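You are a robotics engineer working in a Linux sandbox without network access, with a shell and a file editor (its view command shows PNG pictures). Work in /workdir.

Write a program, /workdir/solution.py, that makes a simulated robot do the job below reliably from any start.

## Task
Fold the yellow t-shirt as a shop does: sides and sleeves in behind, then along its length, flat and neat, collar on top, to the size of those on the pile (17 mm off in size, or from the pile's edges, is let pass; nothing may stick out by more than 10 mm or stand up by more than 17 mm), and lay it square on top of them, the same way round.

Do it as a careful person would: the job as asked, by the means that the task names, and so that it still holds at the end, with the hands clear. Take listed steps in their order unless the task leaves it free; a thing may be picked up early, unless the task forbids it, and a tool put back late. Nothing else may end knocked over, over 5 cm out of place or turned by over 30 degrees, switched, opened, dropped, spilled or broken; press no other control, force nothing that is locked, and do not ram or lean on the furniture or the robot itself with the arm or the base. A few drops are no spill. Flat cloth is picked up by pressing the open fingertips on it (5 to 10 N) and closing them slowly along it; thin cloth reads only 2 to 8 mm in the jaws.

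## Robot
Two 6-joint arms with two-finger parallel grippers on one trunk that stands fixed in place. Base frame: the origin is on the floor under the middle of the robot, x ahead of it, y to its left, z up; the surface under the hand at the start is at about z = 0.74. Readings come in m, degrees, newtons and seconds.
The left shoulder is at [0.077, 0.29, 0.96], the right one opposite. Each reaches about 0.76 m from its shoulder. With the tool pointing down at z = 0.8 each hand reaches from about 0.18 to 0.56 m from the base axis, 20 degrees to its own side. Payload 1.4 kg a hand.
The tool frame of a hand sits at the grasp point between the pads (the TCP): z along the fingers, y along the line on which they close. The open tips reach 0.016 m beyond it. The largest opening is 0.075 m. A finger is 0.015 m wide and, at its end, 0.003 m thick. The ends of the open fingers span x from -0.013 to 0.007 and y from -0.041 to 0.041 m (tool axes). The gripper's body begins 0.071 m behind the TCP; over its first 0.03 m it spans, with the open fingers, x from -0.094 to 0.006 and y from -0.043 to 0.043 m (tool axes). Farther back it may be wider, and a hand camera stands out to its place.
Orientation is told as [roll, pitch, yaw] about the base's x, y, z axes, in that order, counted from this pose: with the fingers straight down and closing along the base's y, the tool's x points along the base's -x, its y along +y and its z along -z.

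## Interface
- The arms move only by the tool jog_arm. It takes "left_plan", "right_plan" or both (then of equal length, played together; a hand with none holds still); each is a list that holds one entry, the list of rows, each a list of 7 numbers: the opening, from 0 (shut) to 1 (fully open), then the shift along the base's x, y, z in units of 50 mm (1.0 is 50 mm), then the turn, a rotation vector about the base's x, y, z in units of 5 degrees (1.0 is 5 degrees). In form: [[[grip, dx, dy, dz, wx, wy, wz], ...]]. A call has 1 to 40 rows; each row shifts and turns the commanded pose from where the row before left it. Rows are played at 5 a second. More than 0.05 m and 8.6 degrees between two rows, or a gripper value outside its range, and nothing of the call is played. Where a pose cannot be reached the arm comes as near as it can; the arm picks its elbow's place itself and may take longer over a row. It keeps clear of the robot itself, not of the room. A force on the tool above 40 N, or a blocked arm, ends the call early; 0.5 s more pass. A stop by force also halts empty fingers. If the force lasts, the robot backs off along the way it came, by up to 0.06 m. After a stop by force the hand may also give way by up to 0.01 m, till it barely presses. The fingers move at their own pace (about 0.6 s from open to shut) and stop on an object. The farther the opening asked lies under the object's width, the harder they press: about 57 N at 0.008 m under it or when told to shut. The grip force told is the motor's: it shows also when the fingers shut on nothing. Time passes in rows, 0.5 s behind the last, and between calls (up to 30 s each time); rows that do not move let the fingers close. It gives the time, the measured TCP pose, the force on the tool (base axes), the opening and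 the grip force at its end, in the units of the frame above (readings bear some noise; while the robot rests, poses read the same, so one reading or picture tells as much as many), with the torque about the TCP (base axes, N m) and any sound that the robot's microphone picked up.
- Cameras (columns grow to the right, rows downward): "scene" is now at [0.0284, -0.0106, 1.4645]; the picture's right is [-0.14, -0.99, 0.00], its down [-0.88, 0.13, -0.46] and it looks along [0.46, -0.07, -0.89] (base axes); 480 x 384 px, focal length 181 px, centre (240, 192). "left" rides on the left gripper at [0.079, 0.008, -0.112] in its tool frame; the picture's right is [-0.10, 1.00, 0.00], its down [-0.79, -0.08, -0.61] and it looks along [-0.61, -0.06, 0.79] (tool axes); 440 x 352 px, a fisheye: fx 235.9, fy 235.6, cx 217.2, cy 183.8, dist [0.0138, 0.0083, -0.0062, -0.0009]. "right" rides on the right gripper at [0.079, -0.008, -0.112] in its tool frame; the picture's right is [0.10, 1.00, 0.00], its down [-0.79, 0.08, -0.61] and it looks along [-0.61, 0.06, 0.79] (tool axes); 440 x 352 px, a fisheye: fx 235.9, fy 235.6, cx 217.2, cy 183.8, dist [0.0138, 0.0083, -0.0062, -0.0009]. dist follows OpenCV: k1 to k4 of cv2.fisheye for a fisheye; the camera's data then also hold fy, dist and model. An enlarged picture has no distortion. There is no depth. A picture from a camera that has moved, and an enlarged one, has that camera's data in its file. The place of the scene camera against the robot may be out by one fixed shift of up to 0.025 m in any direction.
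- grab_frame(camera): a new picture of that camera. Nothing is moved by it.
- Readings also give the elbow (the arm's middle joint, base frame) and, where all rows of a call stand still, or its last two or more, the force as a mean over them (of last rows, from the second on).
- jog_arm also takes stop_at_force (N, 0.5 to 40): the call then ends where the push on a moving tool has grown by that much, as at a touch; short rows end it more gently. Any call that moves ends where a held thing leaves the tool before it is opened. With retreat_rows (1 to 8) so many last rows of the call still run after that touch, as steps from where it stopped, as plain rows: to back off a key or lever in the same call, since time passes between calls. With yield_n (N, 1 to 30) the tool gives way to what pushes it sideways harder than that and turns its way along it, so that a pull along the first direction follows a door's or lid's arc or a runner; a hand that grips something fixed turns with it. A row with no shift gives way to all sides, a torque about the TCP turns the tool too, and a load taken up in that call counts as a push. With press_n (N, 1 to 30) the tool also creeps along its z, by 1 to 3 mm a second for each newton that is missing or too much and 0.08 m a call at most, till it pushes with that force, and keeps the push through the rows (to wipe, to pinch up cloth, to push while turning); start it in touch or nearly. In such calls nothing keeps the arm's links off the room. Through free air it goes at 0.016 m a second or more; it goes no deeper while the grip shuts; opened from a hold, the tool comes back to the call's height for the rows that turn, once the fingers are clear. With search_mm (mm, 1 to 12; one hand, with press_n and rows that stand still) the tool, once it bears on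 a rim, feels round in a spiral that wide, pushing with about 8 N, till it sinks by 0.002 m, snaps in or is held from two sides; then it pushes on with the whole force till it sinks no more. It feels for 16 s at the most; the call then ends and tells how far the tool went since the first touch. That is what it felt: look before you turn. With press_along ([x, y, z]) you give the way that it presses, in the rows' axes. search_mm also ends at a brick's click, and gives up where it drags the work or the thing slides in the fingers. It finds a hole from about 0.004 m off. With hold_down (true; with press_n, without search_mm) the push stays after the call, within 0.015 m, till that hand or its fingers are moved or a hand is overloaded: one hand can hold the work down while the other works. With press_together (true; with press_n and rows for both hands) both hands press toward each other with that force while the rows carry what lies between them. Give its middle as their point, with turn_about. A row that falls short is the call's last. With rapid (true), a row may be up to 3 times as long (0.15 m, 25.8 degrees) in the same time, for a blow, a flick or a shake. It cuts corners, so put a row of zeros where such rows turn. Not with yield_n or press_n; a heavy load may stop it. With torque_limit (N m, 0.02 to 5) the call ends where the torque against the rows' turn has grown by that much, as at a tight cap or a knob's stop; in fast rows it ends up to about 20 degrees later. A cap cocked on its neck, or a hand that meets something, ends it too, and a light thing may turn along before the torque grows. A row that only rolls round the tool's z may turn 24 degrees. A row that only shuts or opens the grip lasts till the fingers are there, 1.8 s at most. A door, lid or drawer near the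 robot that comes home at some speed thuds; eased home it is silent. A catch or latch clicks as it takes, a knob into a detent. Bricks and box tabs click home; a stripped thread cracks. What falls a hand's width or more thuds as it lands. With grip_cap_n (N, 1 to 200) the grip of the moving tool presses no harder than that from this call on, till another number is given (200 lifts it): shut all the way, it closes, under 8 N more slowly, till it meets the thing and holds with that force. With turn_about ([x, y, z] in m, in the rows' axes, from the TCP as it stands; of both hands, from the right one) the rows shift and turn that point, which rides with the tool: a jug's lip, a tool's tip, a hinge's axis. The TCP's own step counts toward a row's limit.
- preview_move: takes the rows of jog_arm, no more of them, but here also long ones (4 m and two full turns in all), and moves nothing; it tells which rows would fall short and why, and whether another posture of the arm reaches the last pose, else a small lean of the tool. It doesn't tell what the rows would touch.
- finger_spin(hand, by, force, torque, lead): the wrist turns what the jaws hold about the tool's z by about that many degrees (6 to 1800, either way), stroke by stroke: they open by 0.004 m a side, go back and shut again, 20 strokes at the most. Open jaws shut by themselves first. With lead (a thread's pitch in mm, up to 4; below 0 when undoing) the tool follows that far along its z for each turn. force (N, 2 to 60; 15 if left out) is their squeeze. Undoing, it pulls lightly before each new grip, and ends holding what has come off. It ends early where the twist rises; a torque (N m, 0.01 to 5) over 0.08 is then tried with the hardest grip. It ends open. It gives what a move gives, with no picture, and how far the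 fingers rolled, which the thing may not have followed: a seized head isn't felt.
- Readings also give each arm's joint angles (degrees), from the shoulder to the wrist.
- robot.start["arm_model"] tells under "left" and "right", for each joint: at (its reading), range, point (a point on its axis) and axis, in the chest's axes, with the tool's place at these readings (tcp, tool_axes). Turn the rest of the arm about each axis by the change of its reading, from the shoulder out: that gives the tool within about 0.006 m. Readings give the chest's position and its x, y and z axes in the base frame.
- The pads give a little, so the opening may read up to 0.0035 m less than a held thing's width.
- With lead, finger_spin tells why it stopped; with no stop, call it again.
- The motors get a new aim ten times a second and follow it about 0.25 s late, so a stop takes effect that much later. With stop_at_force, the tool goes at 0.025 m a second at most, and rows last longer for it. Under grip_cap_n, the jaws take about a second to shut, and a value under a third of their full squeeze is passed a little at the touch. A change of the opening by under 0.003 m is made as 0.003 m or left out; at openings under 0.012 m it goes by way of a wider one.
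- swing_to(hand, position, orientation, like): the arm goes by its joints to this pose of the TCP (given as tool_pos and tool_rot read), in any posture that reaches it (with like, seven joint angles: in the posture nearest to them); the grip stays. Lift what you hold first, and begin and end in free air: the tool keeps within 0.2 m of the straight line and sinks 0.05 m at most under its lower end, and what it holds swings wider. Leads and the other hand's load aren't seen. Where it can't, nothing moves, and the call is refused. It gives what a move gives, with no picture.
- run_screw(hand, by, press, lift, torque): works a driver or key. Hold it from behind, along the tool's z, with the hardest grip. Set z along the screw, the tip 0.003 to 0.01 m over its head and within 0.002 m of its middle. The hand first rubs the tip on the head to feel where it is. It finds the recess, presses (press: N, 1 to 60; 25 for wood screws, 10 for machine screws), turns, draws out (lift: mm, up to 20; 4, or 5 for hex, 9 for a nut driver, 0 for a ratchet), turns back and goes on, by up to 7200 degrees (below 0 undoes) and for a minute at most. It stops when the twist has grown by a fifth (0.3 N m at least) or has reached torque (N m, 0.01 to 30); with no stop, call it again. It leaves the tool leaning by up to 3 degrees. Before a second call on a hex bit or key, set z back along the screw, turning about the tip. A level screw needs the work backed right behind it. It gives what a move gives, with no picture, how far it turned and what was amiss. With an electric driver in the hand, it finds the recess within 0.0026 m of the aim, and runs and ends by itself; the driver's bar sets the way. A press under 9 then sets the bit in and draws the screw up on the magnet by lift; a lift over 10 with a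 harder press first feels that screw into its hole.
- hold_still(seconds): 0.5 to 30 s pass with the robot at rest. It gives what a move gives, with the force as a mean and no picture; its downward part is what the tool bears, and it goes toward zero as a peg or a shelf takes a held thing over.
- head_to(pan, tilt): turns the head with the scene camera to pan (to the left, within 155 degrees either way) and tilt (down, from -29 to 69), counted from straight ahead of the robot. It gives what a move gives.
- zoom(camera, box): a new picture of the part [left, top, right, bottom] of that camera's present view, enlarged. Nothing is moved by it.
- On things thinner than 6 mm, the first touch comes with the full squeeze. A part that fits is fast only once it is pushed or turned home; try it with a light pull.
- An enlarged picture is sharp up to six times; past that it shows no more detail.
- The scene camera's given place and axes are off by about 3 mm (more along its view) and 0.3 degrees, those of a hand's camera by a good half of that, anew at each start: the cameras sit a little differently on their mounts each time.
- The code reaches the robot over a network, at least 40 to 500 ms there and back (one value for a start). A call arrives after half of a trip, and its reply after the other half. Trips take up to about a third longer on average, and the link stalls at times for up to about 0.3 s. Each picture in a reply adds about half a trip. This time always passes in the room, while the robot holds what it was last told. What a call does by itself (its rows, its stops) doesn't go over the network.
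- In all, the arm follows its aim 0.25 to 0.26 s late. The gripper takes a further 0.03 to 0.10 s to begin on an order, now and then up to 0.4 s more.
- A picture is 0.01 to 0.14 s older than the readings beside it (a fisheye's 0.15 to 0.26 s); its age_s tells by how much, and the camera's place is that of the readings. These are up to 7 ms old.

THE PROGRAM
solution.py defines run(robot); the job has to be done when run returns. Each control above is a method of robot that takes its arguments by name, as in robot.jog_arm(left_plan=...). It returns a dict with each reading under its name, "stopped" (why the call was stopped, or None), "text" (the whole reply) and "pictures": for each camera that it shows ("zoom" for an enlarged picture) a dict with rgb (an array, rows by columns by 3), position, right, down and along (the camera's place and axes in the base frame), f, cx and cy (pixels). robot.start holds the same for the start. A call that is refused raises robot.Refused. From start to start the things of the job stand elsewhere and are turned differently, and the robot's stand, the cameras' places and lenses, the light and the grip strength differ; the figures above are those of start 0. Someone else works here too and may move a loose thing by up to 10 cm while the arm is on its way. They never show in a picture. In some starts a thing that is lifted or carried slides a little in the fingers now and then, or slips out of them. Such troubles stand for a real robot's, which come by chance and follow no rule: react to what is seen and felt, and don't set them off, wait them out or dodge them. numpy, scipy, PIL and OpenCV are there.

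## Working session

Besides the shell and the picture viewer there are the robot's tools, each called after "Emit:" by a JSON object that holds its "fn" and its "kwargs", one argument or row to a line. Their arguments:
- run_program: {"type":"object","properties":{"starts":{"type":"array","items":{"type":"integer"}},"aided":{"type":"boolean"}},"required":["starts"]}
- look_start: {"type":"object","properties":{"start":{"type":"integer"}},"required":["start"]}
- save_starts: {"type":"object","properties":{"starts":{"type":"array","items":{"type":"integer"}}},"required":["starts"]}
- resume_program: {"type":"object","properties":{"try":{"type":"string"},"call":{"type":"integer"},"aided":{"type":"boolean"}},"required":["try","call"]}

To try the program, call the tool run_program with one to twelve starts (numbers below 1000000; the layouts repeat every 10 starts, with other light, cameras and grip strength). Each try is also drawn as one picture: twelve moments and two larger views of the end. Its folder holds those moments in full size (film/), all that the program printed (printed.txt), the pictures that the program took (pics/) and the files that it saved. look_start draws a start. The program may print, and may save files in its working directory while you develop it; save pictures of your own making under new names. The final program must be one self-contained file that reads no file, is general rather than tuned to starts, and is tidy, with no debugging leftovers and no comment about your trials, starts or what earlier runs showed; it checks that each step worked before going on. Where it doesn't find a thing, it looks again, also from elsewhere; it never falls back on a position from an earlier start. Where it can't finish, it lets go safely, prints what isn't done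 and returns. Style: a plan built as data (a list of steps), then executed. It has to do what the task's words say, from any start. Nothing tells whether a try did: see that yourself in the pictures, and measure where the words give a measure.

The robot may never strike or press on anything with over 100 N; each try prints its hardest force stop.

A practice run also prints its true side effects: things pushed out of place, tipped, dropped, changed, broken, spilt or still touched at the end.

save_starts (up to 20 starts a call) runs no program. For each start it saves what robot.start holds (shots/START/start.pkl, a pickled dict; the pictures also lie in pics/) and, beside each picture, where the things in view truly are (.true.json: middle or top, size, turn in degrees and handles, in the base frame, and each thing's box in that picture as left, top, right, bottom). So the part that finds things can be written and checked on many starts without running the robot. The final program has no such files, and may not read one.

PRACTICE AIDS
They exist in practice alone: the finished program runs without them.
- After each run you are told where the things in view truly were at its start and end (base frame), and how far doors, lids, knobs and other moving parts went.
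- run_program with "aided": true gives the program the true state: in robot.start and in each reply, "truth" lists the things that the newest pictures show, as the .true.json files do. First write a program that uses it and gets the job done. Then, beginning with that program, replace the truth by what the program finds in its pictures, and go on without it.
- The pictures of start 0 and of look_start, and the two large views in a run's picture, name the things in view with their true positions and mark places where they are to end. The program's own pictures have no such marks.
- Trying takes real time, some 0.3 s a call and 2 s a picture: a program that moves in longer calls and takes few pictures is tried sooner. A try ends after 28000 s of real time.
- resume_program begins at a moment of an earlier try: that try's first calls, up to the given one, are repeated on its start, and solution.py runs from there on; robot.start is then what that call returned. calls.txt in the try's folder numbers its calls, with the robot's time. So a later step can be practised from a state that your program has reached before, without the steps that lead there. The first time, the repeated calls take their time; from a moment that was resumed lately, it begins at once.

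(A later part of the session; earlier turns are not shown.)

View /workdir/runs/062_start1310/film.png

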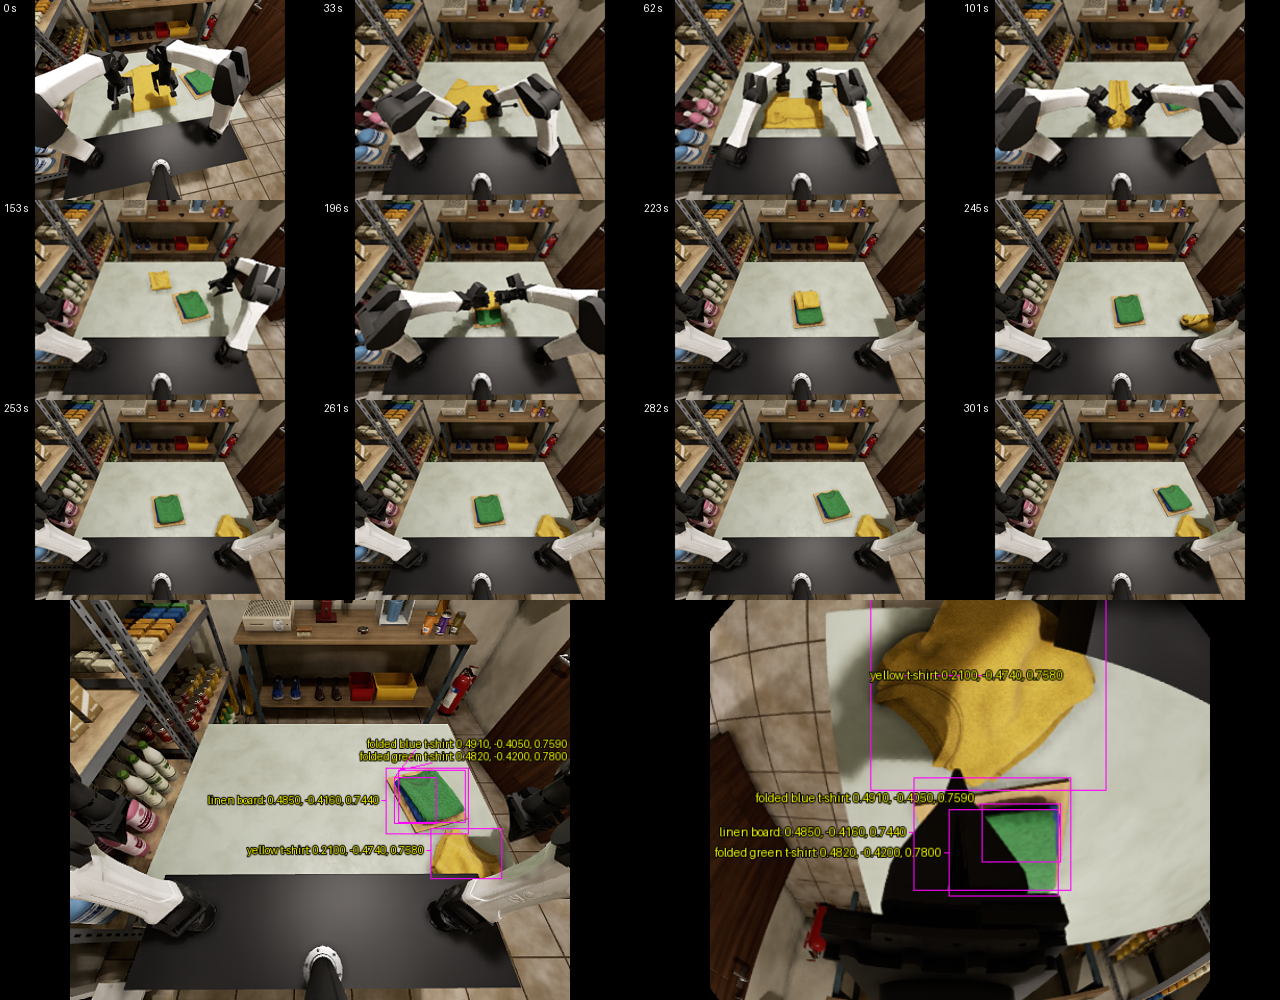

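```bash
cd /workdir && for s in 1308 1309 1310; do echo == $s; sed -n '/## 11/,$p' runs/062_start$s/log.txt | cut -c1-220 | grep -v sight | head -60; done; cat dev/seq.py dev/last.py
```

```text
== 1308
## 11 pull the shirt onto the pile
  108 TRUE green=[373. -62.] h=7 blue=[12, 8] yellow=[298, 25] box=[[195, 101], [201, -62], [419, -49], [400, 109]] hem=[[381, 44], [367, 10]] neck=[413, 39] top=0.775
  108 pile m=[365.3 -73.9] h=8.1 ax=8.2 left=[72.  88.5] right=[79.  94.6] end=[230.9 228.5] W=176 L=222 res=1.3 out=5.0 in=-6.9 top 0.775
  110 TRUE green=[373. -62.] h=7 blue=[12, 8] yellow=[298, 25] box=[[195, 101], [201, -62], [419, -49], [400, 109]] hem=[[381, 44], [367, 10]] neck=[413, 39] top=0.775
  110 shirt m=[668.8 -10.8] h=11.6 ax=10.2 left=[80.9 77.3] right=[80.7 99.4] end=[231.8 219.2] W=174 L=227 res=1.4 out=9.4 in=-7.8 top 0.775
  111 hover      t=202 w=853 l p=[554  28 841] o=[-80  32   6] err=[0.8 1.  3.5] F=[1.5 0.3 1.8] op=50.2 gf=0
  111 hover      t=202 w=853 r p=[569 -87 841] o=[100  32  -6] err=[ 4.2  0.1 -1.2] F=[-10.1  -2.4   0.1] op=50.2 gf=0
  112 TRUE green=[373. -62.] h=7 blue=[12, 8] yellow=[298, 25] box=[[195, 101], [201, -62], [419, -49], [400, 109]] hem=[[381, 44], [367, 10]] neck=[413, 39] top=0.775
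  115 pinch      t=207 w=908 l p=[577  32 744] o=[-80  32   6] err=[ 5.2 -7.1 12.4] F=[-7.   1.5 10.4] op=8.3 gf=18
  115 pinch      t=207 w=908 r p=[591 -83 744] o=[100  32  -6] err=[4.8 1.7 9.4] F=[-7.5 -1.9 10.6] op=7.6 gf=21
INJECT slip (11, 'l', 0.25)
  116 carry      t=209 w=938 l p=[512   7 854] o=[-81  32  14] err=[-1.9 -2.4 -3.6] F=[ 7.2 -4.1 -1.9] op=7.9 gf=16
  116 carry      t=209 w=938 r p=[ 527 -103  854] o=[ 99  32 -14] err=[-1.2  2.6 -3.6] F=[12.1  2.5 -1.8] op=7.3 gf=18
  117 carry      t=213 w=971 l p=[512   7 884] o=[-81  32  14] err=[-1.5  0.9 -2.9] F=[-0.1 -0.6 -1.2] op=0.0 gf=43
  118 TRUE green=[373. -62.] h=7 blue=[12, 8] yellow=[199, 3] box=[[112, 78], [155, -72], [318, -67], [272, 93]] hem=[[267, 23], [256, -11]] neck=[304, 22] top=0.862
  120 carry      t=216 w=1009 l p=[582  25 786] o=[-80  32   6] err=[ 2.  -0.8 17.6] F=[ 0.1 -0.2  3.7] op=0.0 gf=43
  120 carry      t=216 w=1009 r p=[596 -81 756] o=[100  32  -6] err=[ 5.5  3.9 20.8] F=[-16.5  -3.3   3.1] op=7.3 gf=18
PRINT While trying to pull the shirt onto the pile: a move ended early (slip).
  121 clear_hand t=217 w=1028 l p=[586  25 788] o=[-80  32   6] err=[ 2.7 -1.5 12. ] F=[-10.3   3.1   0.7] op=18.2 gf=0
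  121 clear_hand t=217 w=1028 r p=[600 -81 758] o=[100  32  -6] err=[ 8.2  3.3 20.9] F=[-4.   0.1  2.5] op=18.2 gf=0
  126 TRUE green=[373. -62.] h=7 blue=[12, 8] yellow=[218, -4] box=[[138, 65], [213, -99], [333, -66], [273, 89]] hem=[[271, 19], [265, -16]] neck=[312, 21] top=0.819
  126 pile m=[365.2 -73.9] h=8.1 ax=8.2 left=[71.8 88.3] right=[79.5 94.6] end=[230.9 228.9] W=176 L=222 res=1.3 out=5.3 in=-6.8 top 0.819
  128 TRUE green=[373. -62.] h=7 blue=[12, 8] yellow=[218, -4] box=[[138, 65], [213, -99], [333, -66], [273, 89]] hem=[[271, 19], [265, -16]] neck=[312, 21] top=0.819
  128 shirt m=[602.8 -48.7] h=13.0 ax=11.8 left=[21.2 67. ] right=[ 67.4 131.1] end=[246.1 309.9] W=181 L=174 res=4.0 out=19.9 in=-22.3 top 0.819
  130 TRUE green=[373. -62.] h=7 blue=[12, 8] yellow=[218, -4] box=[[138, 65], [213, -99], [333, -66], [273, 89]] hem=[[271, 19], [265, -16]] neck=[312, 21] top=0.819
  130 pile m=[365.2 -73.9] h=8.1 ax=8.2 left=[71.6 88.4] right=[79.2 94.6] end=[231.  228.8] W=176 L=222 res=1.3 out=5.3 in=-6.9 top 0.819
  132 TRUE green=[373. -62.] h=7 blue=[12, 8] yellow=[218, -4] box=[[138, 65], [213, -99], [333, -66], [273, 89]] hem=[[271, 19], [265, -16]] neck=[312, 21] top=0.819
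  132 shirt m=[607.8 -47. ] h=22.1 ax=17.5 left=[96.3 73.5] right=[ 64.  110.6] end=[272.7 306.5] W=181 L=162 res=2.3 out=7.0 in=-16.5 top 0.819
  133 hover      t=232 w=1078 l p=[504 -14 841] o=[-73  32   6] err=[-0.7  1.4 -0.5] F=[-0.1 -0.4  1.9] op=50.2 gf=0
  133 hover      t=232 w=1078 r p=[ 572 -121  841] o=[107  32  -6] err=[ 3.  -0.3  2.4] F=[-9.9 -2.9  0.2] op=49.8 gf=0
  134 TRUE green=[373. -62.] h=7 blue=[12, 8] yellow=[218, -4] box=[[138, 65], [213, -99], [333, -66], [273, 89]] hem=[[271, 19], [265, -16]] neck=[312, 21] top=0.819
  137 pinch      t=237 w=1178 l p=[525  -7 744] o=[-73  32   6] err=[  7.4 -12.3  15.7] F=[-7.2  1.5 10.8] op=7.3 gf=39
  137 pinch      t=237 w=1178 r p=[ 594 -115  744] o=[107  32  -6] err=[-2.4 -0.4  8. ] F=[-9.9 -2.1 10.1] op=6.6 gf=42
  138 carry      t=242 w=1320 l p=[328 -26 845] o=[-81  32  30] err=[-1.7  1.1 -1.7] F=[ 2.6 -3.6 -1.6] op=6.9 gf=38
  138 carry      t=242 w=1320 r p=[ 347 -141  845] o=[ 99  32 -30] err=[-2.3  0.4 -1.1] F=[ 7.9  0.2 -2.1] op=6.6 gf=42
  139 TRUE green=[369. -63.] h=7 blue=[15, 8] yellow=[4, -5] box=[[-46, 78], [-25, -92], [87, -105], [100, 75]] hem=[[62, -6], [41, -34]] neck=[104, -11] top=0.868
  139 drift 0.0 creep 3.9
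  140 carry      t=244 w=1370 l p=[297 -31 831] o=[-81  32  32] err=[ 0.5 -0.6  4.1] F=[ 1.7 -0.2  1. ] op=6.9 gf=38
  140 carry      t=244 w=1370 r p=[ 316 -145  831] o=[ 99  32 -32] err=[-1.3 -0.9  1.6] F=[ 5.1  0.2 -2.2] op=6.6 gf=42
  141 let_go     t=252 w=1460 l p=[259 -36 891] o=[-81  32  10] err=[-1.2  0.8  0.1] F=[-2.6  2.  -4.3] op=38.0 gf=0
  141 let_go     t=252 w=1460 r p=[ 279 -151  891] o=[ 99  32 -10] err=[-1.  -0.6 -0. ] F=[-2.2  1.6 -2.5] op=38.6 gf=0
  144 TRUE green=[369. -63.] h=7 blue=[15, 8] yellow=[-28, -6] box=[[-90, 82], [-67, -96], [62, -106], [73, 76]] hem=[[37, -6], [17, -35]] neck=[77, -11] top=0.858
  144 pile m=[365.2 -73.9] h=8.1 ax=8.2 left=[71.6 88.4] right=[79.2 94.6] end=[231.  228.8] W=176 L=222 res=1.3 out=5.3 in=-6.9 top 0.858
== state 11 saved at call 144
TRUTH 11 hemspread=36 neck-hem lateral=-35 along=37 sides=[163. 179. 130. 182.] top=0.858 green=[369. -63.] h=7 blue=[15, 8] yellow=[-28, -6] box=[[-90, 82], [-67, -96], [62, -106], [73, 76]] hem=[[37, -6], [17, -35]] ne
## 12 pat the shirt flat
  145 hover      t=261 w=1477 l p=[271 -29 867] o=[-87  36   0] err=[ 0.8  3.4 -3.9] F=[-1.6  3.1  2.2] op=0.0 gf=41
  145 hover      t=261 w=1477 r p=[ 277 -149  867] o=[93 36  0] err=[ 1.   1.6 -1. ] F=[-0.3 -0.6  1.8] op=0.0 gf=42
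  147 pat        t=268 w=1552 l p=[426 -19 847] o=[-87  36   0] err=[ 0.5  1.2 -3.6] F=[-0.6 -0.4 -5. ] op=0.0 gf=41
  147 pat        t=268 w=1552 r p=[ 432 -143  847] o=[93 36  0] err=[0.5 0.2 2.9] F=[-2.8  0.7 -3.6] op=0.0 gf=42
  150 pile m=[365.2 -73.9] h=8.1 ax=8.2 left=[71.6 88.4] right=[79.2 94.6] end=[231.  228.8] W=176 L=222 res=1.3 out=5.3 in=-6.9 top 0.853
TRUTH 12 hemspread=36 neck-hem lateral=-34 along=37 sides=[168. 167. 147. 183.] top=0.853 green=[369. -63.] h=7 blue=[15, 8] yellow=[-29, -6] box=[[-93, 84], [-84, -82], [61, -108], [75, 74]] hem=[[37, -7], [18, -36]] ne
  151 clear_hand t=274 w=1560 l p=[244 530 922] o=[0 0 0] err=[-3.3  2.5 -1.5] F=[-3.6 -2.7 -1.5] op=18.2 gf=0
  151 clear_hand t=274 w=1560 r p=[ 244 -530  922] o=[0 0 0] err=[ 0.7  1.3 -2.8] F=[-3.5  2.9 -1.2] op=18.2 gf=0
## 13 push the pile back into its place
  153 pile m=[366.2 -75. ] h=3.5 ax=2.2 left=[82.  85.4] right=[76.8 99.6] end=[256.4 292.5] W=181 L=178 res=9.8 out=15.9 in=-18.6 top 0.853
  153 plan way=-187 bend=-0.2 from [366.2 -75.    2.2] to [ 377.3 -262.1    4.6] goal [ 404.2 -448.4    1.2]
  154 hover      t=279 w=1568 r p=[358  71 844] o=[91  1  0] err=[0.9 3.  1.2] F=[-0.2  0.5  1.3] op=60.4 gf=0
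  156 push_pile  t=288 w=1606 r p=[ 363 -119  844] o=[93 -2  0] err=[1.6 2.6 2.9] F=[ 6.3  4.5 -1.6] op=60.4 gf=0
  159 pile m=[ 368.4 -273.4] h=0.2 ax=-1.3 left=[63.5 80.8] right=[ 70.2 110.8] end=[252.1 290.8] W=182 L=181 res=10.3 out=16.2 in=-21.7 top 0.853
== 1309
## 11 pull the shirt onto the pile
  108 TRUE green=[385. -61.] h=6 blue=[13, 7] yellow=[287, 10] box=[[187, 92], [189, -74], [396, -78], [395, 96]] hem=[[358, 20], [368, -3]] neck=[401, -5] top=0.775
  108 pile m=[381.7 -72.8] h=6.8 ax=6.8 left=[74.7 91. ] right=[75.2 91.4] end=[232.8 227.1] W=176 L=222 res=1.3 out=4.1 in=-7.4 top 0.775
  110 TRUE green=[385. -61.] h=6 blue=[13, 7] yellow=[287, 10] box=[[187, 92], [189, -74], [396, -78], [395, 96]] hem=[[358, 20], [368, -3]] neck=[401, -5] top=0.775
  110 shirt m=[674.5 -31.9] h=5.0 ax=5.3 left=[ 92.1 102.8] right=[74.2 80.5] end=[226.7 229.1] W=180 L=224 res=1.3 out=11.3 in=-5.7 top 0.775
  111 hover      t=220 w=997 l p=[562  20 841] o=[-85  32   6] err=[-0.5 -1.   7.1] F=[ 2.5 -1.5  1.2] op=50.0 gf=0
  111 hover      t=220 w=997 r p=[ 574 -103  841] o=[95 32 -6] err=[-0.4 -1.2 -6.5] F=[-4.3 -1.5  0.9] op=50.0 gf=0
  112 TRUE green=[385. -61.] h=6 blue=[13, 7] yellow=[287, 10] box=[[187, 92], [189, -74], [396, -78], [395, 96]] hem=[[358, 20], [368, -3]] neck=[401, -5] top=0.775
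  115 pinch      t=225 w=1042 l p=[585  22 744] o=[-85  32   6] err=[-5.3 -5.   7.4] F=[-9.8  3.   9.4] op=6.0 gf=33
  115 pinch      t=225 w=1042 r p=[ 597 -101  744] o=[95 32 -6] err=[-3.3  1.1  7.6] F=[ 5.5  0.2 11. ] op=6.2 gf=40
INJECT slip (11, 'r', 0.6)
  116 carry      t=229 w=1098 l p=[420  -7 859] o=[-83  32  24] err=[-2.3 -4.  -0.3] F=[ 4.1 -2.2  1.3] op=5.8 gf=33
  116 carry      t=229 w=1098 r p=[ 436 -131  859] o=[ 97  32 -24] err=[-4.6  2.  -2.1] F=[ 8.9  2.1 -1.4] op=6.1 gf=39
  117 carry      t=232 w=1156 r p=[ 436 -131  889] o=[ 97  32 -24] err=[-1.4 -0.4 -1.7] F=[-0.7 -1.1 -3.8] op=0.0 gf=40
  118 TRUE green=[385. -61.] h=6 blue=[13, 7] yellow=[111, 0] box=[[36, 79], [26, -80], [205, -89], [204, 88]] hem=[[165, 8], [172, -15]] neck=[212, -14] top=0.867
  120 carry      t=237 w=1266 l p=[580  17 756] o=[-85  32   6] err=[ 9.3 -2.8 16.1] F=[-14.2   4.8   1.9] op=5.8 gf=32
  120 carry      t=237 w=1266 r p=[ 594 -100  786] o=[95 32 -6] err=[ 6.2  1.5 10.6] F=[-16.5  -4.8   0.5] op=0.0 gf=40
PRINT While trying to pull the shirt onto the pile: a move ended early (slip).
  121 clear_hand t=238 w=1296 l p=[584  17 758] o=[-85  32   6] err=[ 6.1 -1.4 11.3] F=[-11.    3.3   1.8] op=17.8 gf=0
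  121 clear_hand t=238 w=1296 r p=[ 598 -100  788] o=[95 32 -6] err=[ 6.1  2.2 11.1] F=[-9.1 -0.9  1. ] op=18.0 gf=0
  126 TRUE green=[385. -61.] h=6 blue=[13, 7] yellow=[175, 13] box=[[124, -69], [202, -98], [257, 72], [148, 96]] hem=[[194, 6], [195, -18]] neck=[234, -29] top=0.815
  126 pile m=[381.6 -72.8] h=7.4 ax=6.8 left=[74.4 86.1] right=[75.3 96.2] end=[233.7 226.4] W=176 L=222 res=1.3 out=5.6 in=-7.4 top 0.815
  128 TRUE green=[385. -61.] h=6 blue=[13, 7] yellow=[175, 13] box=[[124, -69], [202, -98], [257, 72], [148, 96]] hem=[[194, 6], [195, -18]] neck=[234, -29] top=0.815
  128 shirt m=[576.5 -39.1] h=27.5 ax=23.7 left=[111.2 104.8] right=[42.2 93.4] end=[349.3 254.4] W=193 L=150 res=8.4 out=17.8 in=-42.7 top 0.815
  130 TRUE green=[385. -61.] h=6 blue=[13, 7] yellow=[175, 13] box=[[124, -69], [202, -98], [257, 72], [148, 96]] hem=[[194, 6], [195, -18]] neck=[234, -29] top=0.815
  130 pile m=[381.4 -72.8] h=6.6 ax=6.8 left=[71.4 89.1] right=[78.2 93.2] end=[232.5 228.2] W=176 L=222 res=1.3 out=5.4 in=-7.3 top 0.815
  132 TRUE green=[385. -61.] h=6 blue=[13, 7] yellow=[175, 13] box=[[124, -69], [202, -98], [257, 72], [148, 96]] hem=[[194, 6], [195, -18]] neck=[234, -29] top=0.815
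  132 shirt m=[583.6 -48.9] h=8.6 ax=-2.7 left=[147.1  69. ] right=[ 33.  127.6] end=[329.9 303.2] W=195 L=135 res=5.3 out=6.5 in=-28.1 top 0.815
  133 hover      t=253 w=1365 l p=[517  23 841] o=[-93  32   6] err=[0.8 0.3 0.3] F=[ 2.4 -0.6  2.6] op=50.0 gf=0
  133 hover      t=253 w=1365 r p=[ 522 -113  841] o=[87 32 -6] err=[ 0.1 -1.9  1.2] F=[0.7 0.1 1.9] op=49.8 gf=0
  134 TRUE green=[385. -61.] h=6 blue=[13, 7] yellow=[175, 13] box=[[124, -69], [202, -98], [257, 72], [148, 96]] hem=[[194, 6], [195, -18]] neck=[234, -29] top=0.815
  137 pinch      t=258 w=1445 l p=[539  22 744] o=[-93  32   6] err=[-15.9   1.5   5.1] F=[-8.7  2.8 10.3] op=2.5 gf=53
  137 pinch      t=258 w=1445 r p=[ 544 -114  744] o=[87 32 -6] err=[-3.   5.4  9.6] F=[-6.5 -1.9 10.1] op=11.4 gf=53
  138 carry      t=264 w=1555 l p=[355  -2 845] o=[-82  32  30] err=[-1.2 -4.4 -0.1] F=[ 3.4 -4.2 -1.8] op=2.3 gf=53
  138 carry      t=264 w=1555 r p=[ 375 -139  845] o=[ 98  32 -30] err=[-4.3  1.5 -3. ] F=[ 6.3  1.6 -1. ] op=10.7 gf=48
  139 TRUE green=[380. -54.] h=6 blue=[11, 0] yellow=[8, -9] box=[[-23, 81], [-28, -90], [51, -106], [99, 32]] hem=[[22, -11], [21, -41]] neck=[63, -63] top=0.874
  139 drift 0.0 creep 6.2
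  140 carry      t=266 w=1586 l p=[322  -6 831] o=[-82  32  32] err=[-0.2 -5.3  1.7] F=[ 2.8 -3.4 -2.3] op=2.3 gf=53
  140 carry      t=266 w=1586 r p=[ 342 -143  831] o=[ 98  32 -32] err=[-2.2  1.5 -2.2] F=[ 4.9  2.  -1.4] op=10.7 gf=49
  141 let_go     t=268 w=1612 l p=[285 -11 891] o=[-82  32  10] err=[-0.9  0.9 -0.3] F=[ 0.1 -0.3 -4.3] op=38.3 gf=0
  141 let_go     t=268 w=1612 r p=[ 304 -148  891] o=[ 98  32 -10] err=[-0.1  0.5 -0. ] F=[-5.8 -0.7 -4. ] op=37.7 gf=0
  144 TRUE green=[380. -54.] h=6 blue=[11, 0] yellow=[-20, -11] box=[[-70, -94], [24, -111], [75, 32], [-53, 76]] hem=[[-1, -12], [-3, -43]] neck=[36, -64] top=0.857
  144 pile m=[381.4 -72.8] h=6.6 ax=6.8 left=[71.4 89.1] right=[78.2 93.2] end=[232.5 228.2] W=176 L=222 res=1.3 out=5.4 in=-7.3 top 0.857
TRUTH 11 hemspread=31 neck-hem lateral=35 along=40 sides=[171.  95. 152. 135.] top=0.857 green=[380. -54.] h=6 blue=[11, 0] yellow=[-20, -11] box=[[-70, -94], [24, -111], [75, 32], [-53, 76]] hem=[[-1, -12], [-3, -43]] n
  145 clear_hand t=275 w=1621 l p=[244 530 922] o=[0 0 0] err=[-1.1  0.3 -2.2] F=[-4.6 -2.9 -1.6] op=18.0 gf=0
  145 clear_hand t=275 w=1621 r p=[ 244 -530  922] o=[0 0 0] err=[-0.5 -1.2 -0.9] F=[-2.8  1.4 -0.5] op=18.0 gf=0
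## 13 push the pile back into its place
  147 pile m=[370.1 -56.5] h=46.0 ax=57.4 left=[ 38.7 131.9] right=[90.9 11.3] end=[330.7 160.1] W=141 L=207 res=12.4 out=21.8 in=-30.4 top 0.857
  147 plan way=-150 bend=3.7 from [370.1 -56.5  57.4] to [ 468.2 -167.7   25.5] goal [ 515.5 -463.    28.2]
  148 hover      t=282 w=1631 r p=[282  77 844] o=[146  -2   0] err=[ 1.7 -2.8 -0.5] F=[0.6 0.5 2.2] op=61.0 gf=0
  150 push_pile  t=290 w=1689 r p=[465 -10 844] o=[114  -2   0] err=[-1.2 -0.2  0.1] F=[-8.6 -9.7 -3. ] op=61.0 gf=0
  153 pile m=[ 443.7 -160.5] h=39.3 ax=59.4 left=[-98.  154.3] right=[70.   7.2] end=[315.  161.4] W=124 L=214 res=10.8 out=23.6 in=-32.3 top 0.857
  155 pile m=[ 445.5 -158.6] h=41.9 ax=61.0 left=[-95.9 151.9] right=[60.2  9.7] end=[301.5 188.9] W=124 L=207 res=10.5 out=28.9 in=-30.3 top 0.857
  155 plan way=77 bend=-3.3 from [ 445.5 -158.6   61. ] to [ 384.  -113.4   46.4] goal [ 515.5 -463.    28.2]
  156 hover      t=300 w=1707 r p=[ 545 -280  844] o=[-33  -2   0] err=[ 4.1 -0.3  1.9] F=[-6.6  0.3  0.4] op=60.2 gf=0
  158 push_pile  t=307 w=1760 r p=[ 448 -255  844] o=[-48  -2   0] err=[ 0.8  1.9 -0.1] F=[-0.1  0.8 -3.6] op=60.2 gf=0
  161 pile m=[367.4 -97.5] h=35.9 ax=51.8 left=[-66.9 150.3] right=[38.2  9.8] end=[278.3 207.5] W=124 L=209 res=10.5 out=27.5 in=-27.1 top 0.857
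  163 pile m=[366.1 -98.9] h=33.2 ax=50.6 left=[-94.6 145.5] right=[48.8 18.5] end=[307.  187.6] W=125 L=205 res=10.8 out=29.1 in=-27.5 top 0.857
  163 plan way=-217 bend=3.7 from [366.1 -98.9  50.6] to [ 464.1 -286.3    4.6] goal [ 515.5 -463.    28.2]
  164 hover      t=317 w=1775 r p=[294  44 844] o=[134  -2   0] err=[-0.4  1.3 -0.5] F=[ 0.7 -0.9  2.5] op=60.0 gf=0
== 1310
## 11 pull the shirt onto the pile
   91 TRUE green=[379. -52.] h=8 blue=[12, 7] yellow=[303, 15] box=[[203, 98], [207, -73], [407, -68], [411, 105]] hem=[[386, 34], [382, 15]] neck=[415, 8] top=0.774
   91 pile m=[389.  -57.6] h=9.0 ax=8.7 left=[72.9 87.3] right=[77.  95.4] end=[233.1 226.9] W=176 L=222 res=1.3 out=5.4 in=-7.6 top 0.774
   93 TRUE green=[379. -52.] h=8 blue=[12, 7] yellow=[303, 15] box=[[203, 98], [207, -73], [407, -68], [411, 105]] hem=[[386, 34], [382, 15]] neck=[415, 8] top=0.774
   93 shirt m=[692.8   0.1] h=7.4 ax=8.7 left=[69.5 91.5] right=[87.8 90. ] end=[231.4 230.5] W=176 L=221 res=2.3 out=23.7 in=-10.2 top 0.774
   94 hover      t=180 w=822 l p=[581  43 841] o=[-81  32   6] err=[ 1.1 -1.7  6.2] F=[ 3.2 -1.2  2.2] op=50.0 gf=0
   94 hover      t=180 w=822 r p=[597 -75 841] o=[99 32 -6] err=[3.4 1.2 1.1] F=[-3.5 -1.7  0.4] op=50.0 gf=0
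   95 TRUE green=[379. -52.] h=8 blue=[12, 7] yellow=[303, 15] box=[[203, 98], [207, -73], [407, -68], [411, 105]] hem=[[386, 34], [382, 15]] neck=[415, 8] top=0.774
   98 pinch      t=186 w=884 l p=[604  47 744] o=[-81  32   6] err=[-0.4 -7.3 13.1] F=[-8.5  2.  10.2] op=8.6 gf=12
   98 pinch      t=186 w=884 r p=[619 -72 744] o=[99 32 -6] err=[3.5 3.3 9.3] F=[-5.1 -0.9 10.6] op=6.5 gf=42
INJECT slip (11, 'lr', 0.75)
   99 carry      t=190 w=945 l p=[385  -1 853] o=[-81  32  27] err=[ 0.1 -2.6  0.7] F=[ 4.2 -4.3 -0.6] op=7.9 gf=7
   99 carry      t=190 w=945 r p=[ 404 -117  853] o=[ 99  32 -27] err=[-1.8  2.1 -1.6] F=[ 7.9  0.7 -1. ] op=6.5 gf=41
  100 carry      t=195 w=967 l p=[385  -1 883] o=[-81  32  27] err=[0.  0.7 1.1] F=[ 0.4 -0.2 -3.1] op=0.0 gf=44
  100 carry      t=195 w=967 r p=[ 404 -117  883] o=[ 99  32 -27] err=[1.  1.1 1.1] F=[-0.4 -0.5 -2.9] op=0.0 gf=40
  101 TRUE green=[373. -53.] h=7 blue=[18, 8] yellow=[84, -1] box=[[-14, 81], [-13, -83], [169, -81], [184, 79]] hem=[[157, 19], [149, -2]] neck=[164, -13] top=0.82
PRINT While trying to pull the shirt onto the pile: a move ended early (slip).
  103 clear_hand t=197 w=972 l p=[389  -1 887] o=[-83  31  27] err=[ 0.8 -1.   5. ] F=[-3.2  1.8 -0.5] op=18.0 gf=0
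  103 clear_hand t=197 w=972 r p=[ 409 -116  887] o=[ 98  34 -25] err=[0.8 0.1 4.1] F=[-4.5 -0.1 -0.1] op=18.0 gf=0
  108 TRUE green=[373. -53.] h=7 blue=[18, 8] yellow=[84, -1] box=[[-14, 81], [-13, -83], [169, -81], [184, 79]] hem=[[157, 19], [149, -2]] neck=[164, -13] top=0.82
  108 pile m=[356.3 -62.5] h=5.0 ax=7.5 left=[44.  84.6] right=[92.7 96.2] end=[281.2 287.2] W=174 L=168 res=10.8 out=3.0 in=-53.3 top 0.82
  110 TRUE green=[373. -53.] h=7 blue=[18, 8] yellow=[84, -1] box=[[-14, 81], [-13, -83], [169, -81], [184, 79]] hem=[[157, 19], [149, -2]] neck=[164, -13] top=0.82
  110 shirt m=[482.9 -55.3] h=11.2 ax=6.8 left=[76.7 71.2] right=[ 72.1 132.9] end=[280.5 264.8] W=195 L=179 res=2.5 out=9.6 in=-15.0 top 0.82
  112 TRUE green=[373. -53.] h=7 blue=[18, 8] yellow=[84, -1] box=[[-14, 81], [-13, -83], [169, -81], [184, 79]] hem=[[157, 19], [149, -2]] neck=[164, -13] top=0.82
  112 pile m=[355.7 -62.7] h=5.8 ax=7.5 left=[44.1 79. ] right=[ 92.5 101.5] end=[283.9 287.2] W=174 L=166 res=10.8 out=3.2 in=-53.5 top 0.82
  114 TRUE green=[373. -53.] h=7 blue=[18, 8] yellow=[84, -1] box=[[-14, 81], [-13, -83], [169, -81], [184, 79]] hem=[[157, 19], [149, -2]] neck=[164, -13] top=0.82
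  114 shirt m=[482.6 -55.3] h=10.0 ax=6.7 left=[67.9 71.3] right=[ 80.  132.6] end=[278.3 266.9] W=195 L=179 res=2.4 out=8.9 in=-14.2 top 0.82
  115 hover      t=212 w=995 l p=[390   1 841] o=[-83  32   6] err=[-0.9  0.7 -3. ] F=[-1.1  0.8  1.6] op=50.0 gf=0
  115 hover      t=212 w=995 r p=[ 405 -130  841] o=[97 32 -6] err=[-1.9 -0.9 -0.7] F=[1.5 0.1 1.5] op=49.7 gf=0
  116 TRUE green=[373. -53.] h=7 blue=[18, 8] yellow=[84, -1] box=[[-14, 81], [-13, -83], [169, -81], [184, 79]] hem=[[157, 19], [149, -2]] neck=[164, -13] top=0.82
  119 pinch      t=214 w=1034 l p=[413   4 744] o=[-83  32   6] err=[ -6.  -16.4  68.2] F=[1.4 0.7 2. ] op=50.0 gf=0 STOP=stopped in row 5 (right hand): the force on the tool passed its limit at 40 N (the readings are fr
  119 pinch      t=214 w=1034 r p=[ 428 -127  744] o=[97 32 -6] err=[-13.    2.6  55.7] F=[ 1.3 -0.3  2.1] op=49.7 gf=0 STOP=stopped in row 5 (right hand): the force on the tool passed its limit at 40 N (the readings are
      ['stopped in row 5 (right hand): the force on the tool passed its limit at 40 N (the readings are from after the stop); the commanded pose is now the measured one']
PRINT While trying to pull the shirt onto the pile: a move ended early (stopped in row 5 (right hand): the force on the tool passed its limit at 40 N (the readings are from after the stop); the commanded pose is now the 
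  121 clear_hand t=217 w=1068 l p=[411 -13 815] o=[-85  37   9] err=[-2.  -1.1 -2.9] F=[-4.9  3.   3.9] op=50.0 gf=0
  121 clear_hand t=217 w=1068 r p=[ 419 -125  802] o=[96 36 -7] err=[-2.3 -0.9 -0.9] F=[-5.8 -1.6  2.2] op=49.7 gf=0
  126 TRUE green=[380. -56.] h=8 blue=[16, 12] yellow=[89, 0] box=[[-9, 73], [-9, -77], [168, -83], [185, 83]] hem=[[159, 22], [150, -1]] neck=[174, -11] top=0.822
  126 pile m=[384.  -62.3] h=5.6 ax=7.8 left=[56.4 92. ] right=[88.2 91.3] end=[239.8 245.2] W=176 L=210 res=11.9 out=2.0 in=-83.5 top 0.822
  128 TRUE green=[380. -56.] h=8 blue=[16, 12] yellow=[89, 0] box=[[-9, 73], [-9, -77], [168, -83], [185, 83]] hem=[[159, 22], [150, -1]] neck=[174, -11] top=0.822
  128 shirt m=[491.6 -54.2] h=5.7 ax=7.6 left=[16.1 73.9] right=[101.7 130.1] end=[270.8 277.3] W=191 L=178 res=2.8 out=13.7 in=-14.5 top 0.822
  130 TRUE green=[380. -56.] h=8 blue=[16, 12] yellow=[89, 0] box=[[-9, 73], [-9, -77], [168, -83], [185, 83]] hem=[[159, 22], [150, -1]] neck=[174, -11] top=0.822
  130 pile m=[383.9 -62.3] h=5.9 ax=7.7 left=[57.4 91. ] right=[86.5 92.2] end=[240.5 245.1] W=176 L=209 res=11.8 out=2.0 in=-83.2 top 0.822
  132 TRUE green=[380. -56.] h=8 blue=[16, 12] yellow=[89, 0] box=[[-9, 73], [-9, -77], [168, -83], [185, 83]] hem=[[159, 22], [150, -1]] neck=[174, -11] top=0.822
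  132 shirt m=[489.5 -53.9] h=1.1 ax=7.4 left=[ 7.6 96.2] right=[113.9 107.5] end=[265.1 287. ] W=191 L=176 res=2.0 out=9.7 in=-10.7 top 0.822
  133 hover      t=231 w=1104 l p=[399  -5 841] o=[-83  32   6] err=[ 1.1  0.2 -1.1] F=[ 0.4 -0.3  1.3] op=50.0 gf=0
  133 hover      t=231 w=1104 r p=[ 416 -127  841] o=[97 32 -6] err=[-1.2 -0.8 -0.3] F=[ 0.1 -0.4  2.1] op=49.7 gf=0
  134 TRUE green=[380. -56.] h=8 blue=[16, 12] yellow=[89, 0] box=[[-9, 73], [-9, -77], [168, -83], [185, 83]] hem=[[159, 22], [150, -1]] neck=[174, -11] top=0.822
  137 pinch      t=235 w=1313 l p=[422  -2 744] o=[-83  32   6] err=[ 22.4 -47.   66.2] F=[ 3.1 -2.  -0.3] op=15.1 gf=2 STOP=stopped in row 13 (right hand): the force on the tool passed its limit at 40 N (the readings ar
  137 pinch      t=235 w=1313 r p=[ 439 -124  744] o=[97 32 -6] err=[29.4  2.5 56.7] F=[-0.4 -0.6  3.4] op=15.8 gf=2 STOP=stopped in row 13 (right hand): the force on the tool passed its limit at 40 N (the readings are f
      ['stopped in row 13 (right hand): the force on the tool passed its limit at 40 N (the readings are from after the stop); the commanded pose is now the measured one']
PRINT While trying to pull the shirt onto the pile: a move ended early (stopped in row 13 (right hand): the force on the tool passed its limit at 40 N (the readings are from after the stop); the commanded pose is now the
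  139 clear_hand t=238 w=1360 l p=[448 -49 812] o=[-85  44  13] err=[-4.2  3.2 -1.9] F=[-3.4  1.9  2.4] op=18.4 gf=1
  139 clear_hand t=238 w=1360 r p=[ 473 -122  803] o=[ 95  37 -13] err=[-3.1 -0.9 -1.2] F=[-2.  -0.2  4.6] op=16.6 gf=2
  144 TRUE green=[388. -59.] h=9 blue=[14, 12] yellow=[-197, -412] box=[[-259, -506], [-226, -517], [-109, -388], [-199, -329]] hem=[[-164, -430], [-189, -436]] neck=[-183, -479] top=0.929
  144 pile m=[397.8 -64.4] h=10.9 ax=10.4 left=[73.3 85.9] right=[77.5 96.5] end=[233.  227.5] W=176 L=222 res=1.4 out=6.5 in=-7.2 top 0.929
  146 TRUE green=[388. -59.] h=9 blue=[14, 12] yellow=[-197, -412] box=[[-259, -506], [-226, -517], [-109, -388], [-199, -329]] hem=[[-164, -430], [-189, -436]] neck=[-183, -479] top=0.929
  146 shirt m=[ 308.1 -572.1] h=31.4 ax=43.5 left=[-188.6  128.8] right=[ 16.6 150.4] end=[222.8 285.8] W=199 L=198 res=10.1 out=14.6 in=-51.2 top 0.929
  148 TRUE green=[388. -59.] h=9 blue=[14, 12] yellow=[-197, -412] box=[[-259, -506], [-226, -517], [-109, -388], [-199, -329]] hem=[[-164, -430], [-189, -436]] neck=[-183, -479] top=0.929
  148 pile m=[397.9 -64.5] h=10.7 ax=10.5 left=[72.  86.1] right=[79.3 96.2] end=[233.1 227.5] W=176 L=222 res=1.3 out=6.3 in=-7.5 top 0.929
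  150 TRUE green=[388. -59.] h=9 blue=[14, 12] yellow=[-197, -412] box=[[-259, -506], [-226, -517], [-109, -388], [-199, -329]] hem=[[-164, -430], [-189, -436]] neck=[-183, -479] top=0.929
import sys;sys.path.insert(0,'/workdir/dev')
from after import *
d=sys.argv[1];a,b=map(int,sys.argv[2:4])
F=[f for f in sorted(glob.glob(d+'/pics/*_zoom.png')) if a<=int(os.path.basename(f)[:3])<=b]
ims=[]
for f in F:
    im=cv2.imread(f);s=400/max(im.shape[:2]);im=cv2.resize(im,None,fx=s,fy=s,interpolation=cv2.INTER_AREA);cv2.putText(im,os.path.basename(f)[:3],(4,16),0,.6,(255,255,255),2);ims.append(im)
print([os.path.basename(f)[:3] for f in sorted(glob.glob(d+'/pics/*_zoom.png'))]);sheet(ims,5)
import sys;sys.path.insert(0,'/workdir/dev')
from after import *
ims=[]
for d in sorted(sum((glob.glob(a) for a in sys.argv[1:]),[])):
    im=cv2.imread(sorted(glob.glob(d+'/pics/*_zoom.png'))[-1]);s=380/im.shape[1];im=cv2.resize(im,None,fx=s,fy=s,interpolation=cv2.INTER_AREA);cv2.putText(im,d[-4:],(4,18),0,.6,(255,255,255),2);ims.append(im)
sheet(ims,4)
```

```bash
cd /workdir && cat dev/after.py | head -90; python dev/after.py laid 'runs/061*' | cut -c1-250; ls runs/061_start1280; cat runs/061_start1280/printed.txt
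```

```text
# analysis of runs from their pics/ folder alone
import re,glob,json,pickle,numpy as np,sys,os
sys.path.insert(0,'/workdir/dev')
from core import *
np.set_printoptions(precision=0,suppress=True,linewidth=220)
def load(f,rise=0):
    p={k:np.array(v) if isinstance(v,list) else v for k,v in json.load(open(f[:-4]+'.json')).items()};p['rgb']=cv2.imread(f)[...,::-1].copy();p['position']=p['position']+[0,0,rise];p['file']=f;return p
def packet(O,h):
    return Shirt(np.zeros(2),h,{"left":(.09,.09),"right":(.09,.09),"end":(MIDDLE,MIDDLE)}).placed(O,30).fitted(O)[0]
def pics(d):
    Z=sorted(f for f in glob.glob(d+'/pics/*_zoom.png'));n=lambda f:int(os.path.basename(f)[:3])
    p=load(Z[0]);O=Outline(p,yellow,(.1,-.5),(.95,.6),TABLE+.003,.001)
    _,rise=Shirt(np.zeros(2),0.).placed(O,180).fitted(O,p['position'])
    sv=[os.path.exists(d+f'/pics/{n(f)-1:03d}_scene.png') for f in Z]
    P=[load(f,rise) for f in Z]
    isg=[i for i in range(len(Z)) if sv[i] and mask_of(P[i]['rgb'][::3,::3],green).mean()>.25]
    k=isg[-1];j=next(i for i in range(k+2,len(Z)) if sv[i])
    return dict(P=P,pile=P[k],shirt=P[k+1],hover=P[k+2],drift=P[j-1],laid=P[j],last=P[-1],sv=sv,k=k)
def analyse(d):
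    f=d+'/after.pkl'
    if os.path.exists(f): return pickle.load(open(f,'rb'))
    S=pics(d);c=np.array([.39,-.056])
    pile=packet(Outline(S['pile'],green,c-.22,c+.22,PILE_TOP,.001),10)
    c2=np.array([.685,0]);shirt=packet(Outline(S['shirt'],yellow,c2-.2,c2+.2,TABLE+.018,.001),10)
    laid=packet(Outline(S['laid'],deep_yellow,c-.22,c+.22,PILE_TOP+.028,.001),10)
    r=dict(pile=pile,shirt=shirt,laid=laid,pics={k:S[k] for k in('pile','shirt','hover','drift','laid','last')})
    pickle.dump(r,open(f,'wb'));return r
def ortho(p,c,h,level,a=(-.15,.15),b=(-.135,.135),s=1.3,lab=''):
    U,V=np.meshgrid(np.arange(a[1],a[0],-.001/s),np.arange(b[1],b[0],-.001/s),indexing='ij')
    xy=c+U[...,None]*unit(h)+V[...,None]*unit(h+90)
    px=(pixels_of(p,np.dstack([xy,np.full(U.shape,level)]))-.5).astype('f4')
    im=cv2.remap(p['rgb'],px,None,cv2.INTER_CUBIC)[...,::-1].copy()
    cv2.putText(im,lab,(4,16),0,.55,(0,0,0),3);cv2.putText(im,lab,(4,16),0,.55,(255,255,255),1)
    return im,lambda q:tuple(np.round(((np.array([b[1],a[1]])-(axes(h)@(q-c))[::-1])*1000*s)).astype(int))
def sheet(ims,cols):
    h=max(i.shape[0] for i in ims);w=max(i.shape[1] for i in ims);M=np.zeros((-(-len(ims)//cols)*h,cols*w,3),np.uint8)
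    for k,im in enumerate(ims): M[k//cols*h:k//cols*h+im.shape[0],k%cols*w:k%cols*w+im.shape[1]]=im
    cv2.imwrite('/workdir/dev/m.png',M)
def ext(O,c,h):
    a,b=axes(h)@(O.points-c).T;return np.r_[a.min(),a.max(),b.min(),b.max()]*1e3
if __name__=='__main__':
    from multiprocessing import Pool
    D=sorted(sum((glob.glob(a) for a in sys.argv[2:]),[]));A=Pool(6).map(analyse,D);R=[];ims=[]
    for d,r in zip(D,A):
        p,s,y=r['pile'],r['shirt'],r['laid'];o=ext(y.outline,y.middle,y.axis);o0=ext(s.outline,s.middle,s.axis)
        row=np.r_[ext(y.outline,p.middle,p.axis)-ext(p.outline,p.middle,p.axis),o[1]-o[0],o[3]-o[2],axes(p.axis)@(y.middle-p.middle)*1e3,y.axis-p.axis,o0[1]-o0[0],o0[3]-o0[2],s.length*1e3,axes(p.axis)@(s.middle-p.middle)*1e3,s.axis-p.axis];R.append(row)
        print(d[5:8],d[-4:],'edges n/f/r/l',row[:4],'LW',row[4:6],'seat',row[6:9],'before LW',row[9:12],'at',row[12:])
        w=sys.argv[1]
        if w=='shirt': im,_=ortho(r['pics'][w],s.middle,s.axis,TABLE+.025,lab=d[-4:])
        else:
            im,f=ortho(r['pics'][w],p.middle,p.axis,PILE_TOP+.03,lab=d[-4:],**(dict(a=(-.15,.2)) if w=='drift' else {}))
            for q in p.outline.points[::14]: cv2.circle(im,f(q),1,(255,0,255),-1)
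        ims.append(im)
    R=np.array(R);np.set_printoptions(precision=1);print(R.mean(0),R.std(0),sep='\n');sheet(ims,4)
061 1280 edges n/f/r/l [ 1. -5. -1.  1.] LW [216. 183.] seat [-4. -1.  1.] before LW [226. 182. 220.] at [309.  10.   3.]
061 1281 edges n/f/r/l [ -8. -13.  -0.   1.] LW [217. 183.] seat [-11.  -1.   2.] before LW [231. 181. 225.] at [301.  19.   1.]
061 1282 edges n/f/r/l [ -6. -12.  -3.   2.] LW [216. 186.] seat [-8. -1.  0.] before LW [221. 184. 219.] at [307.  15.   1.]
061 1283 edges n/f/r/l [ 1. -7. -4. -0.] LW [214. 184.] seat [-4. -0. -1.] before LW [231. 185. 224.] at [304.   9.   3.]
061 1284 edges n/f/r/l [ 5. -2.  2. -2.] LW [217. 178.] seat [ 1.  0. -0.] before LW [228. 178. 220.] at [303.  15.   1.]
061 1285 edges n/f/r/l [ -6. -12.   0.   0.] LW [217. 180.] seat [-9. -1.  1.] before LW [226. 180. 226.] at [304.  10.   1.]
061 1286 edges n/f/r/l [ 5. -1. -6. -3.] LW [220. 184.] seat [ 3. -3. -1.] before LW [229. 183. 221.] at [301.  16.   1.]
061 1287 edges n/f/r/l [-0. -3.  2.  1.] LW [216. 180.] seat [-1. -1.  2.] before LW [225. 180. 220.] at [301.   9.   2.]
061 1288 edges n/f/r/l [5. 4. 0. 3.] LW [221. 186.] seat [ 3. -1.  2.] before LW [228. 182. 223.] at [296.   6.  -3.]
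061 1289 edges n/f/r/l [-4. -7. -1.  4.] LW [220. 187.] seat [-7.  1. -0.] before LW [233. 183. 228.] at [301.   6.  -1.]
061 1296 edges n/f/r/l [-8. -7. -1. -4.] LW [223. 179.] seat [-7. -2. -1.] before LW [231. 178. 226.] at [314.   4.  -1.]
061 1297 edges n/f/r/l [ 2.  2.  0. -7.] LW [223. 174.] seat [-1. -3.  0.] before LW [228. 176. 222.] at [299.   6.   0.]
[ -1.2  -5.2  -0.9  -0.4 218.3 182.   -3.7  -1.1   0.4 228.2 181.1 222.8 303.3  10.4   0.6]
[4.7 5.4 2.2 3.1 2.8 3.6 4.5 1.2 1.1 3.1 2.7 2.9 4.6 4.7 1.5]
after.pkl
calls.txt
film
film.png
pics
printed.txt
solution.py
The shirt lies folded on the pile.
```

```bash
cd /workdir && ls dev; ls *.md 2>/dev/null; for s in 1300 1301 1303 1304 1305 1311; do echo == $s; grep -E "TRUTH 1[23]" runs/062_start$s/log.txt | cut -c1-330; done; python dev/last.py 'runs/062*'
```

```text
__pycache__
after.py
alarm.py
along.py
alongs.py
an1.py
an2.py
an3.py
an4.py
arm0.py
arm1.py
build.py
checks.py
col.py
core.py
crease2.py
creases.py
creep.py
creep2.py
cuffs.py
devrun.py
dry.py
edge.py
extent.py
farlean.py
final_042.py
final_059.py
final_060.py
final_061.py
fitview.py
front.py
hem.py
hemsee.py
inject.py
kin.py
laidbias.py
last.py
lib0.py
lib1.py
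lib2.py
m.png
m1.png
m2.png
m5.png
m7.png
masks.py
mont.py
moved.py
old_lay_fold_edge.txt
om.py
ortho.py
overlap.py
overlay.py
parts
parts_027
parts_034
parts_035
parts_041
parts_042
parts_046
parts_056
parts_059
parts_060
parts_061
pk.py
pushes.pkl
pushes.py
pushsim.py
refit.py
relview.py
replay1.py
rowm.py
seq.py
sightview.py
slides.py
steer.py
ticket
track.py
vis0.py
wide.py
wrap_inject.py
wrapper_041.py
== 1300
TRUTH 12 hemspread=33 neck-hem lateral=4 along=30 sides=[206. 161. 207. 177.] top=0.821 green=[365. -52.] h=8 blue=[21, 9] yellow=[-11, -2] box=[[-112, 76], [-114, -85], [93, -88], [93, 89]] hem=[[76, 21], [69, -12]] neck=[101, -5] top=0.821
TRUTH 13 hemspread=32 neck-hem lateral=3 along=31 sides=[207. 161. 206. 176.] top=0.821 green=[ 469. -424.] h=17 blue=[20, 7] yellow=[-12, -4] box=[[-113, 74], [-112, -87], [94, -87], [93, 89]] hem=[[75, 20], [69, -12]] neck=[102, -5] top=0.821
== 1301
TRUTH 12 hemspread=16 neck-hem lateral=10 along=-4 sides=[205. 161. 206. 165.] top=0.83 green=[393. -59.] h=6 blue=[12, 8] yellow=[-13, -1] box=[[-115, 74], [-103, -86], [103, -65], [89, 99]] hem=[[92, 17], [89, 2]] neck=[85, 1] top=0.83
TRUTH 13 hemspread=16 neck-hem lateral=10 along=-4 sides=[206. 161. 207. 165.] top=0.83 green=[ 451. -372.] h=8 blue=[12, 8] yellow=[-13, 0] box=[[-115, 75], [-103, -86], [103, -66], [90, 98]] hem=[[93, 17], [89, 2]] neck=[85, 1] top=0.83
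== 1303
TRUTH 12 hemspread=34 neck-hem lateral=34 along=9 sides=[201. 163. 198. 186.] top=0.822 green=[376. -58.] h=8 blue=[23, 9] yellow=[1, -4] box=[[-101, 75], [-99, -88], [98, -98], [100, 88]] hem=[[69, 16], [90, -11]] neck=[109, -18] top=0.822
TRUTH 13 hemspread=34 neck-hem lateral=36 along=9 sides=[163. 199. 185. 202.] top=0.822 green=[ 435. -359.] h=-11 blue=[21, 0] yellow=[2, -4] box=[[-100, -88], [99, -98], [101, 87], [-100, 75]] hem=[[69, 16], [91, -11]] neck=[110, -19] top=0.822
== 1304
TRUTH 12 hemspread=37 neck-hem lateral=5 along=14 sides=[199. 162. 203. 170.] top=0.824 green=[386. -59.] h=8 blue=[14, 9] yellow=[-1, 3] box=[[-102, 78], [-100, -84], [104, -81], [96, 88]] hem=[[91, 25], [92, -13]] neck=[106, 1] top=0.824
TRUTH 13 hemspread=37 neck-hem lateral=5 along=15 sides=[161. 204. 170. 199.] top=0.824 green=[ 466. -382.] h=-11 blue=[11, -1] yellow=[0, 2] box=[[-100, -85], [105, -83], [96, 87], [-103, 77]] hem=[[91, 24], [92, -14]] neck=[107, 0] top=0.824
== 1305
TRUTH 12 hemspread=43 neck-hem lateral=-5 along=-2 sides=[209. 166. 200. 176.] top=0.825 green=[380. -56.] h=9 blue=[13, 9] yellow=[-12, -2] box=[[-117, 76], [-104, -90], [96, -85], [92, 91]] hem=[[94, 23], [91, -20]] neck=[91, 6] top=0.825
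TRUTH 13 hemspread=42 neck-hem lateral=-5 along=-1 sides=[209. 165. 200. 176.] top=0.826 green=[ 438. -393.] h=0 blue=[11, 3] yellow=[-12, -3] box=[[-115, 75], [-104, -90], [96, -86], [93, 90]] hem=[[94, 21], [92, -21]] neck=[92, 5] top=0.826
== 1311
TRUTH 12 hemspread=38 neck-hem lateral=-6 along=-4 sides=[206. 173. 200. 174.] top=0.821 green=[382. -47.] h=4 blue=[17, 6] yellow=[-9, 3] box=[[-111, 86], [-104, -87], [95, -85], [94, 90]] hem=[[98, 21], [92, -16]] neck=[92, 9] top=0.821
TRUTH 13 hemspread=38 neck-hem lateral=-6 along=-4 sides=[208. 174. 200. 172.] top=0.821 green=[ 443. -374.] h=12 blue=[17, 10] yellow=[-9, 2] box=[[-110, 87], [-105, -87], [95, -87], [98, 86]] hem=[[97, 20], [91, -17]] neck=[92, 8] top=0.821
```

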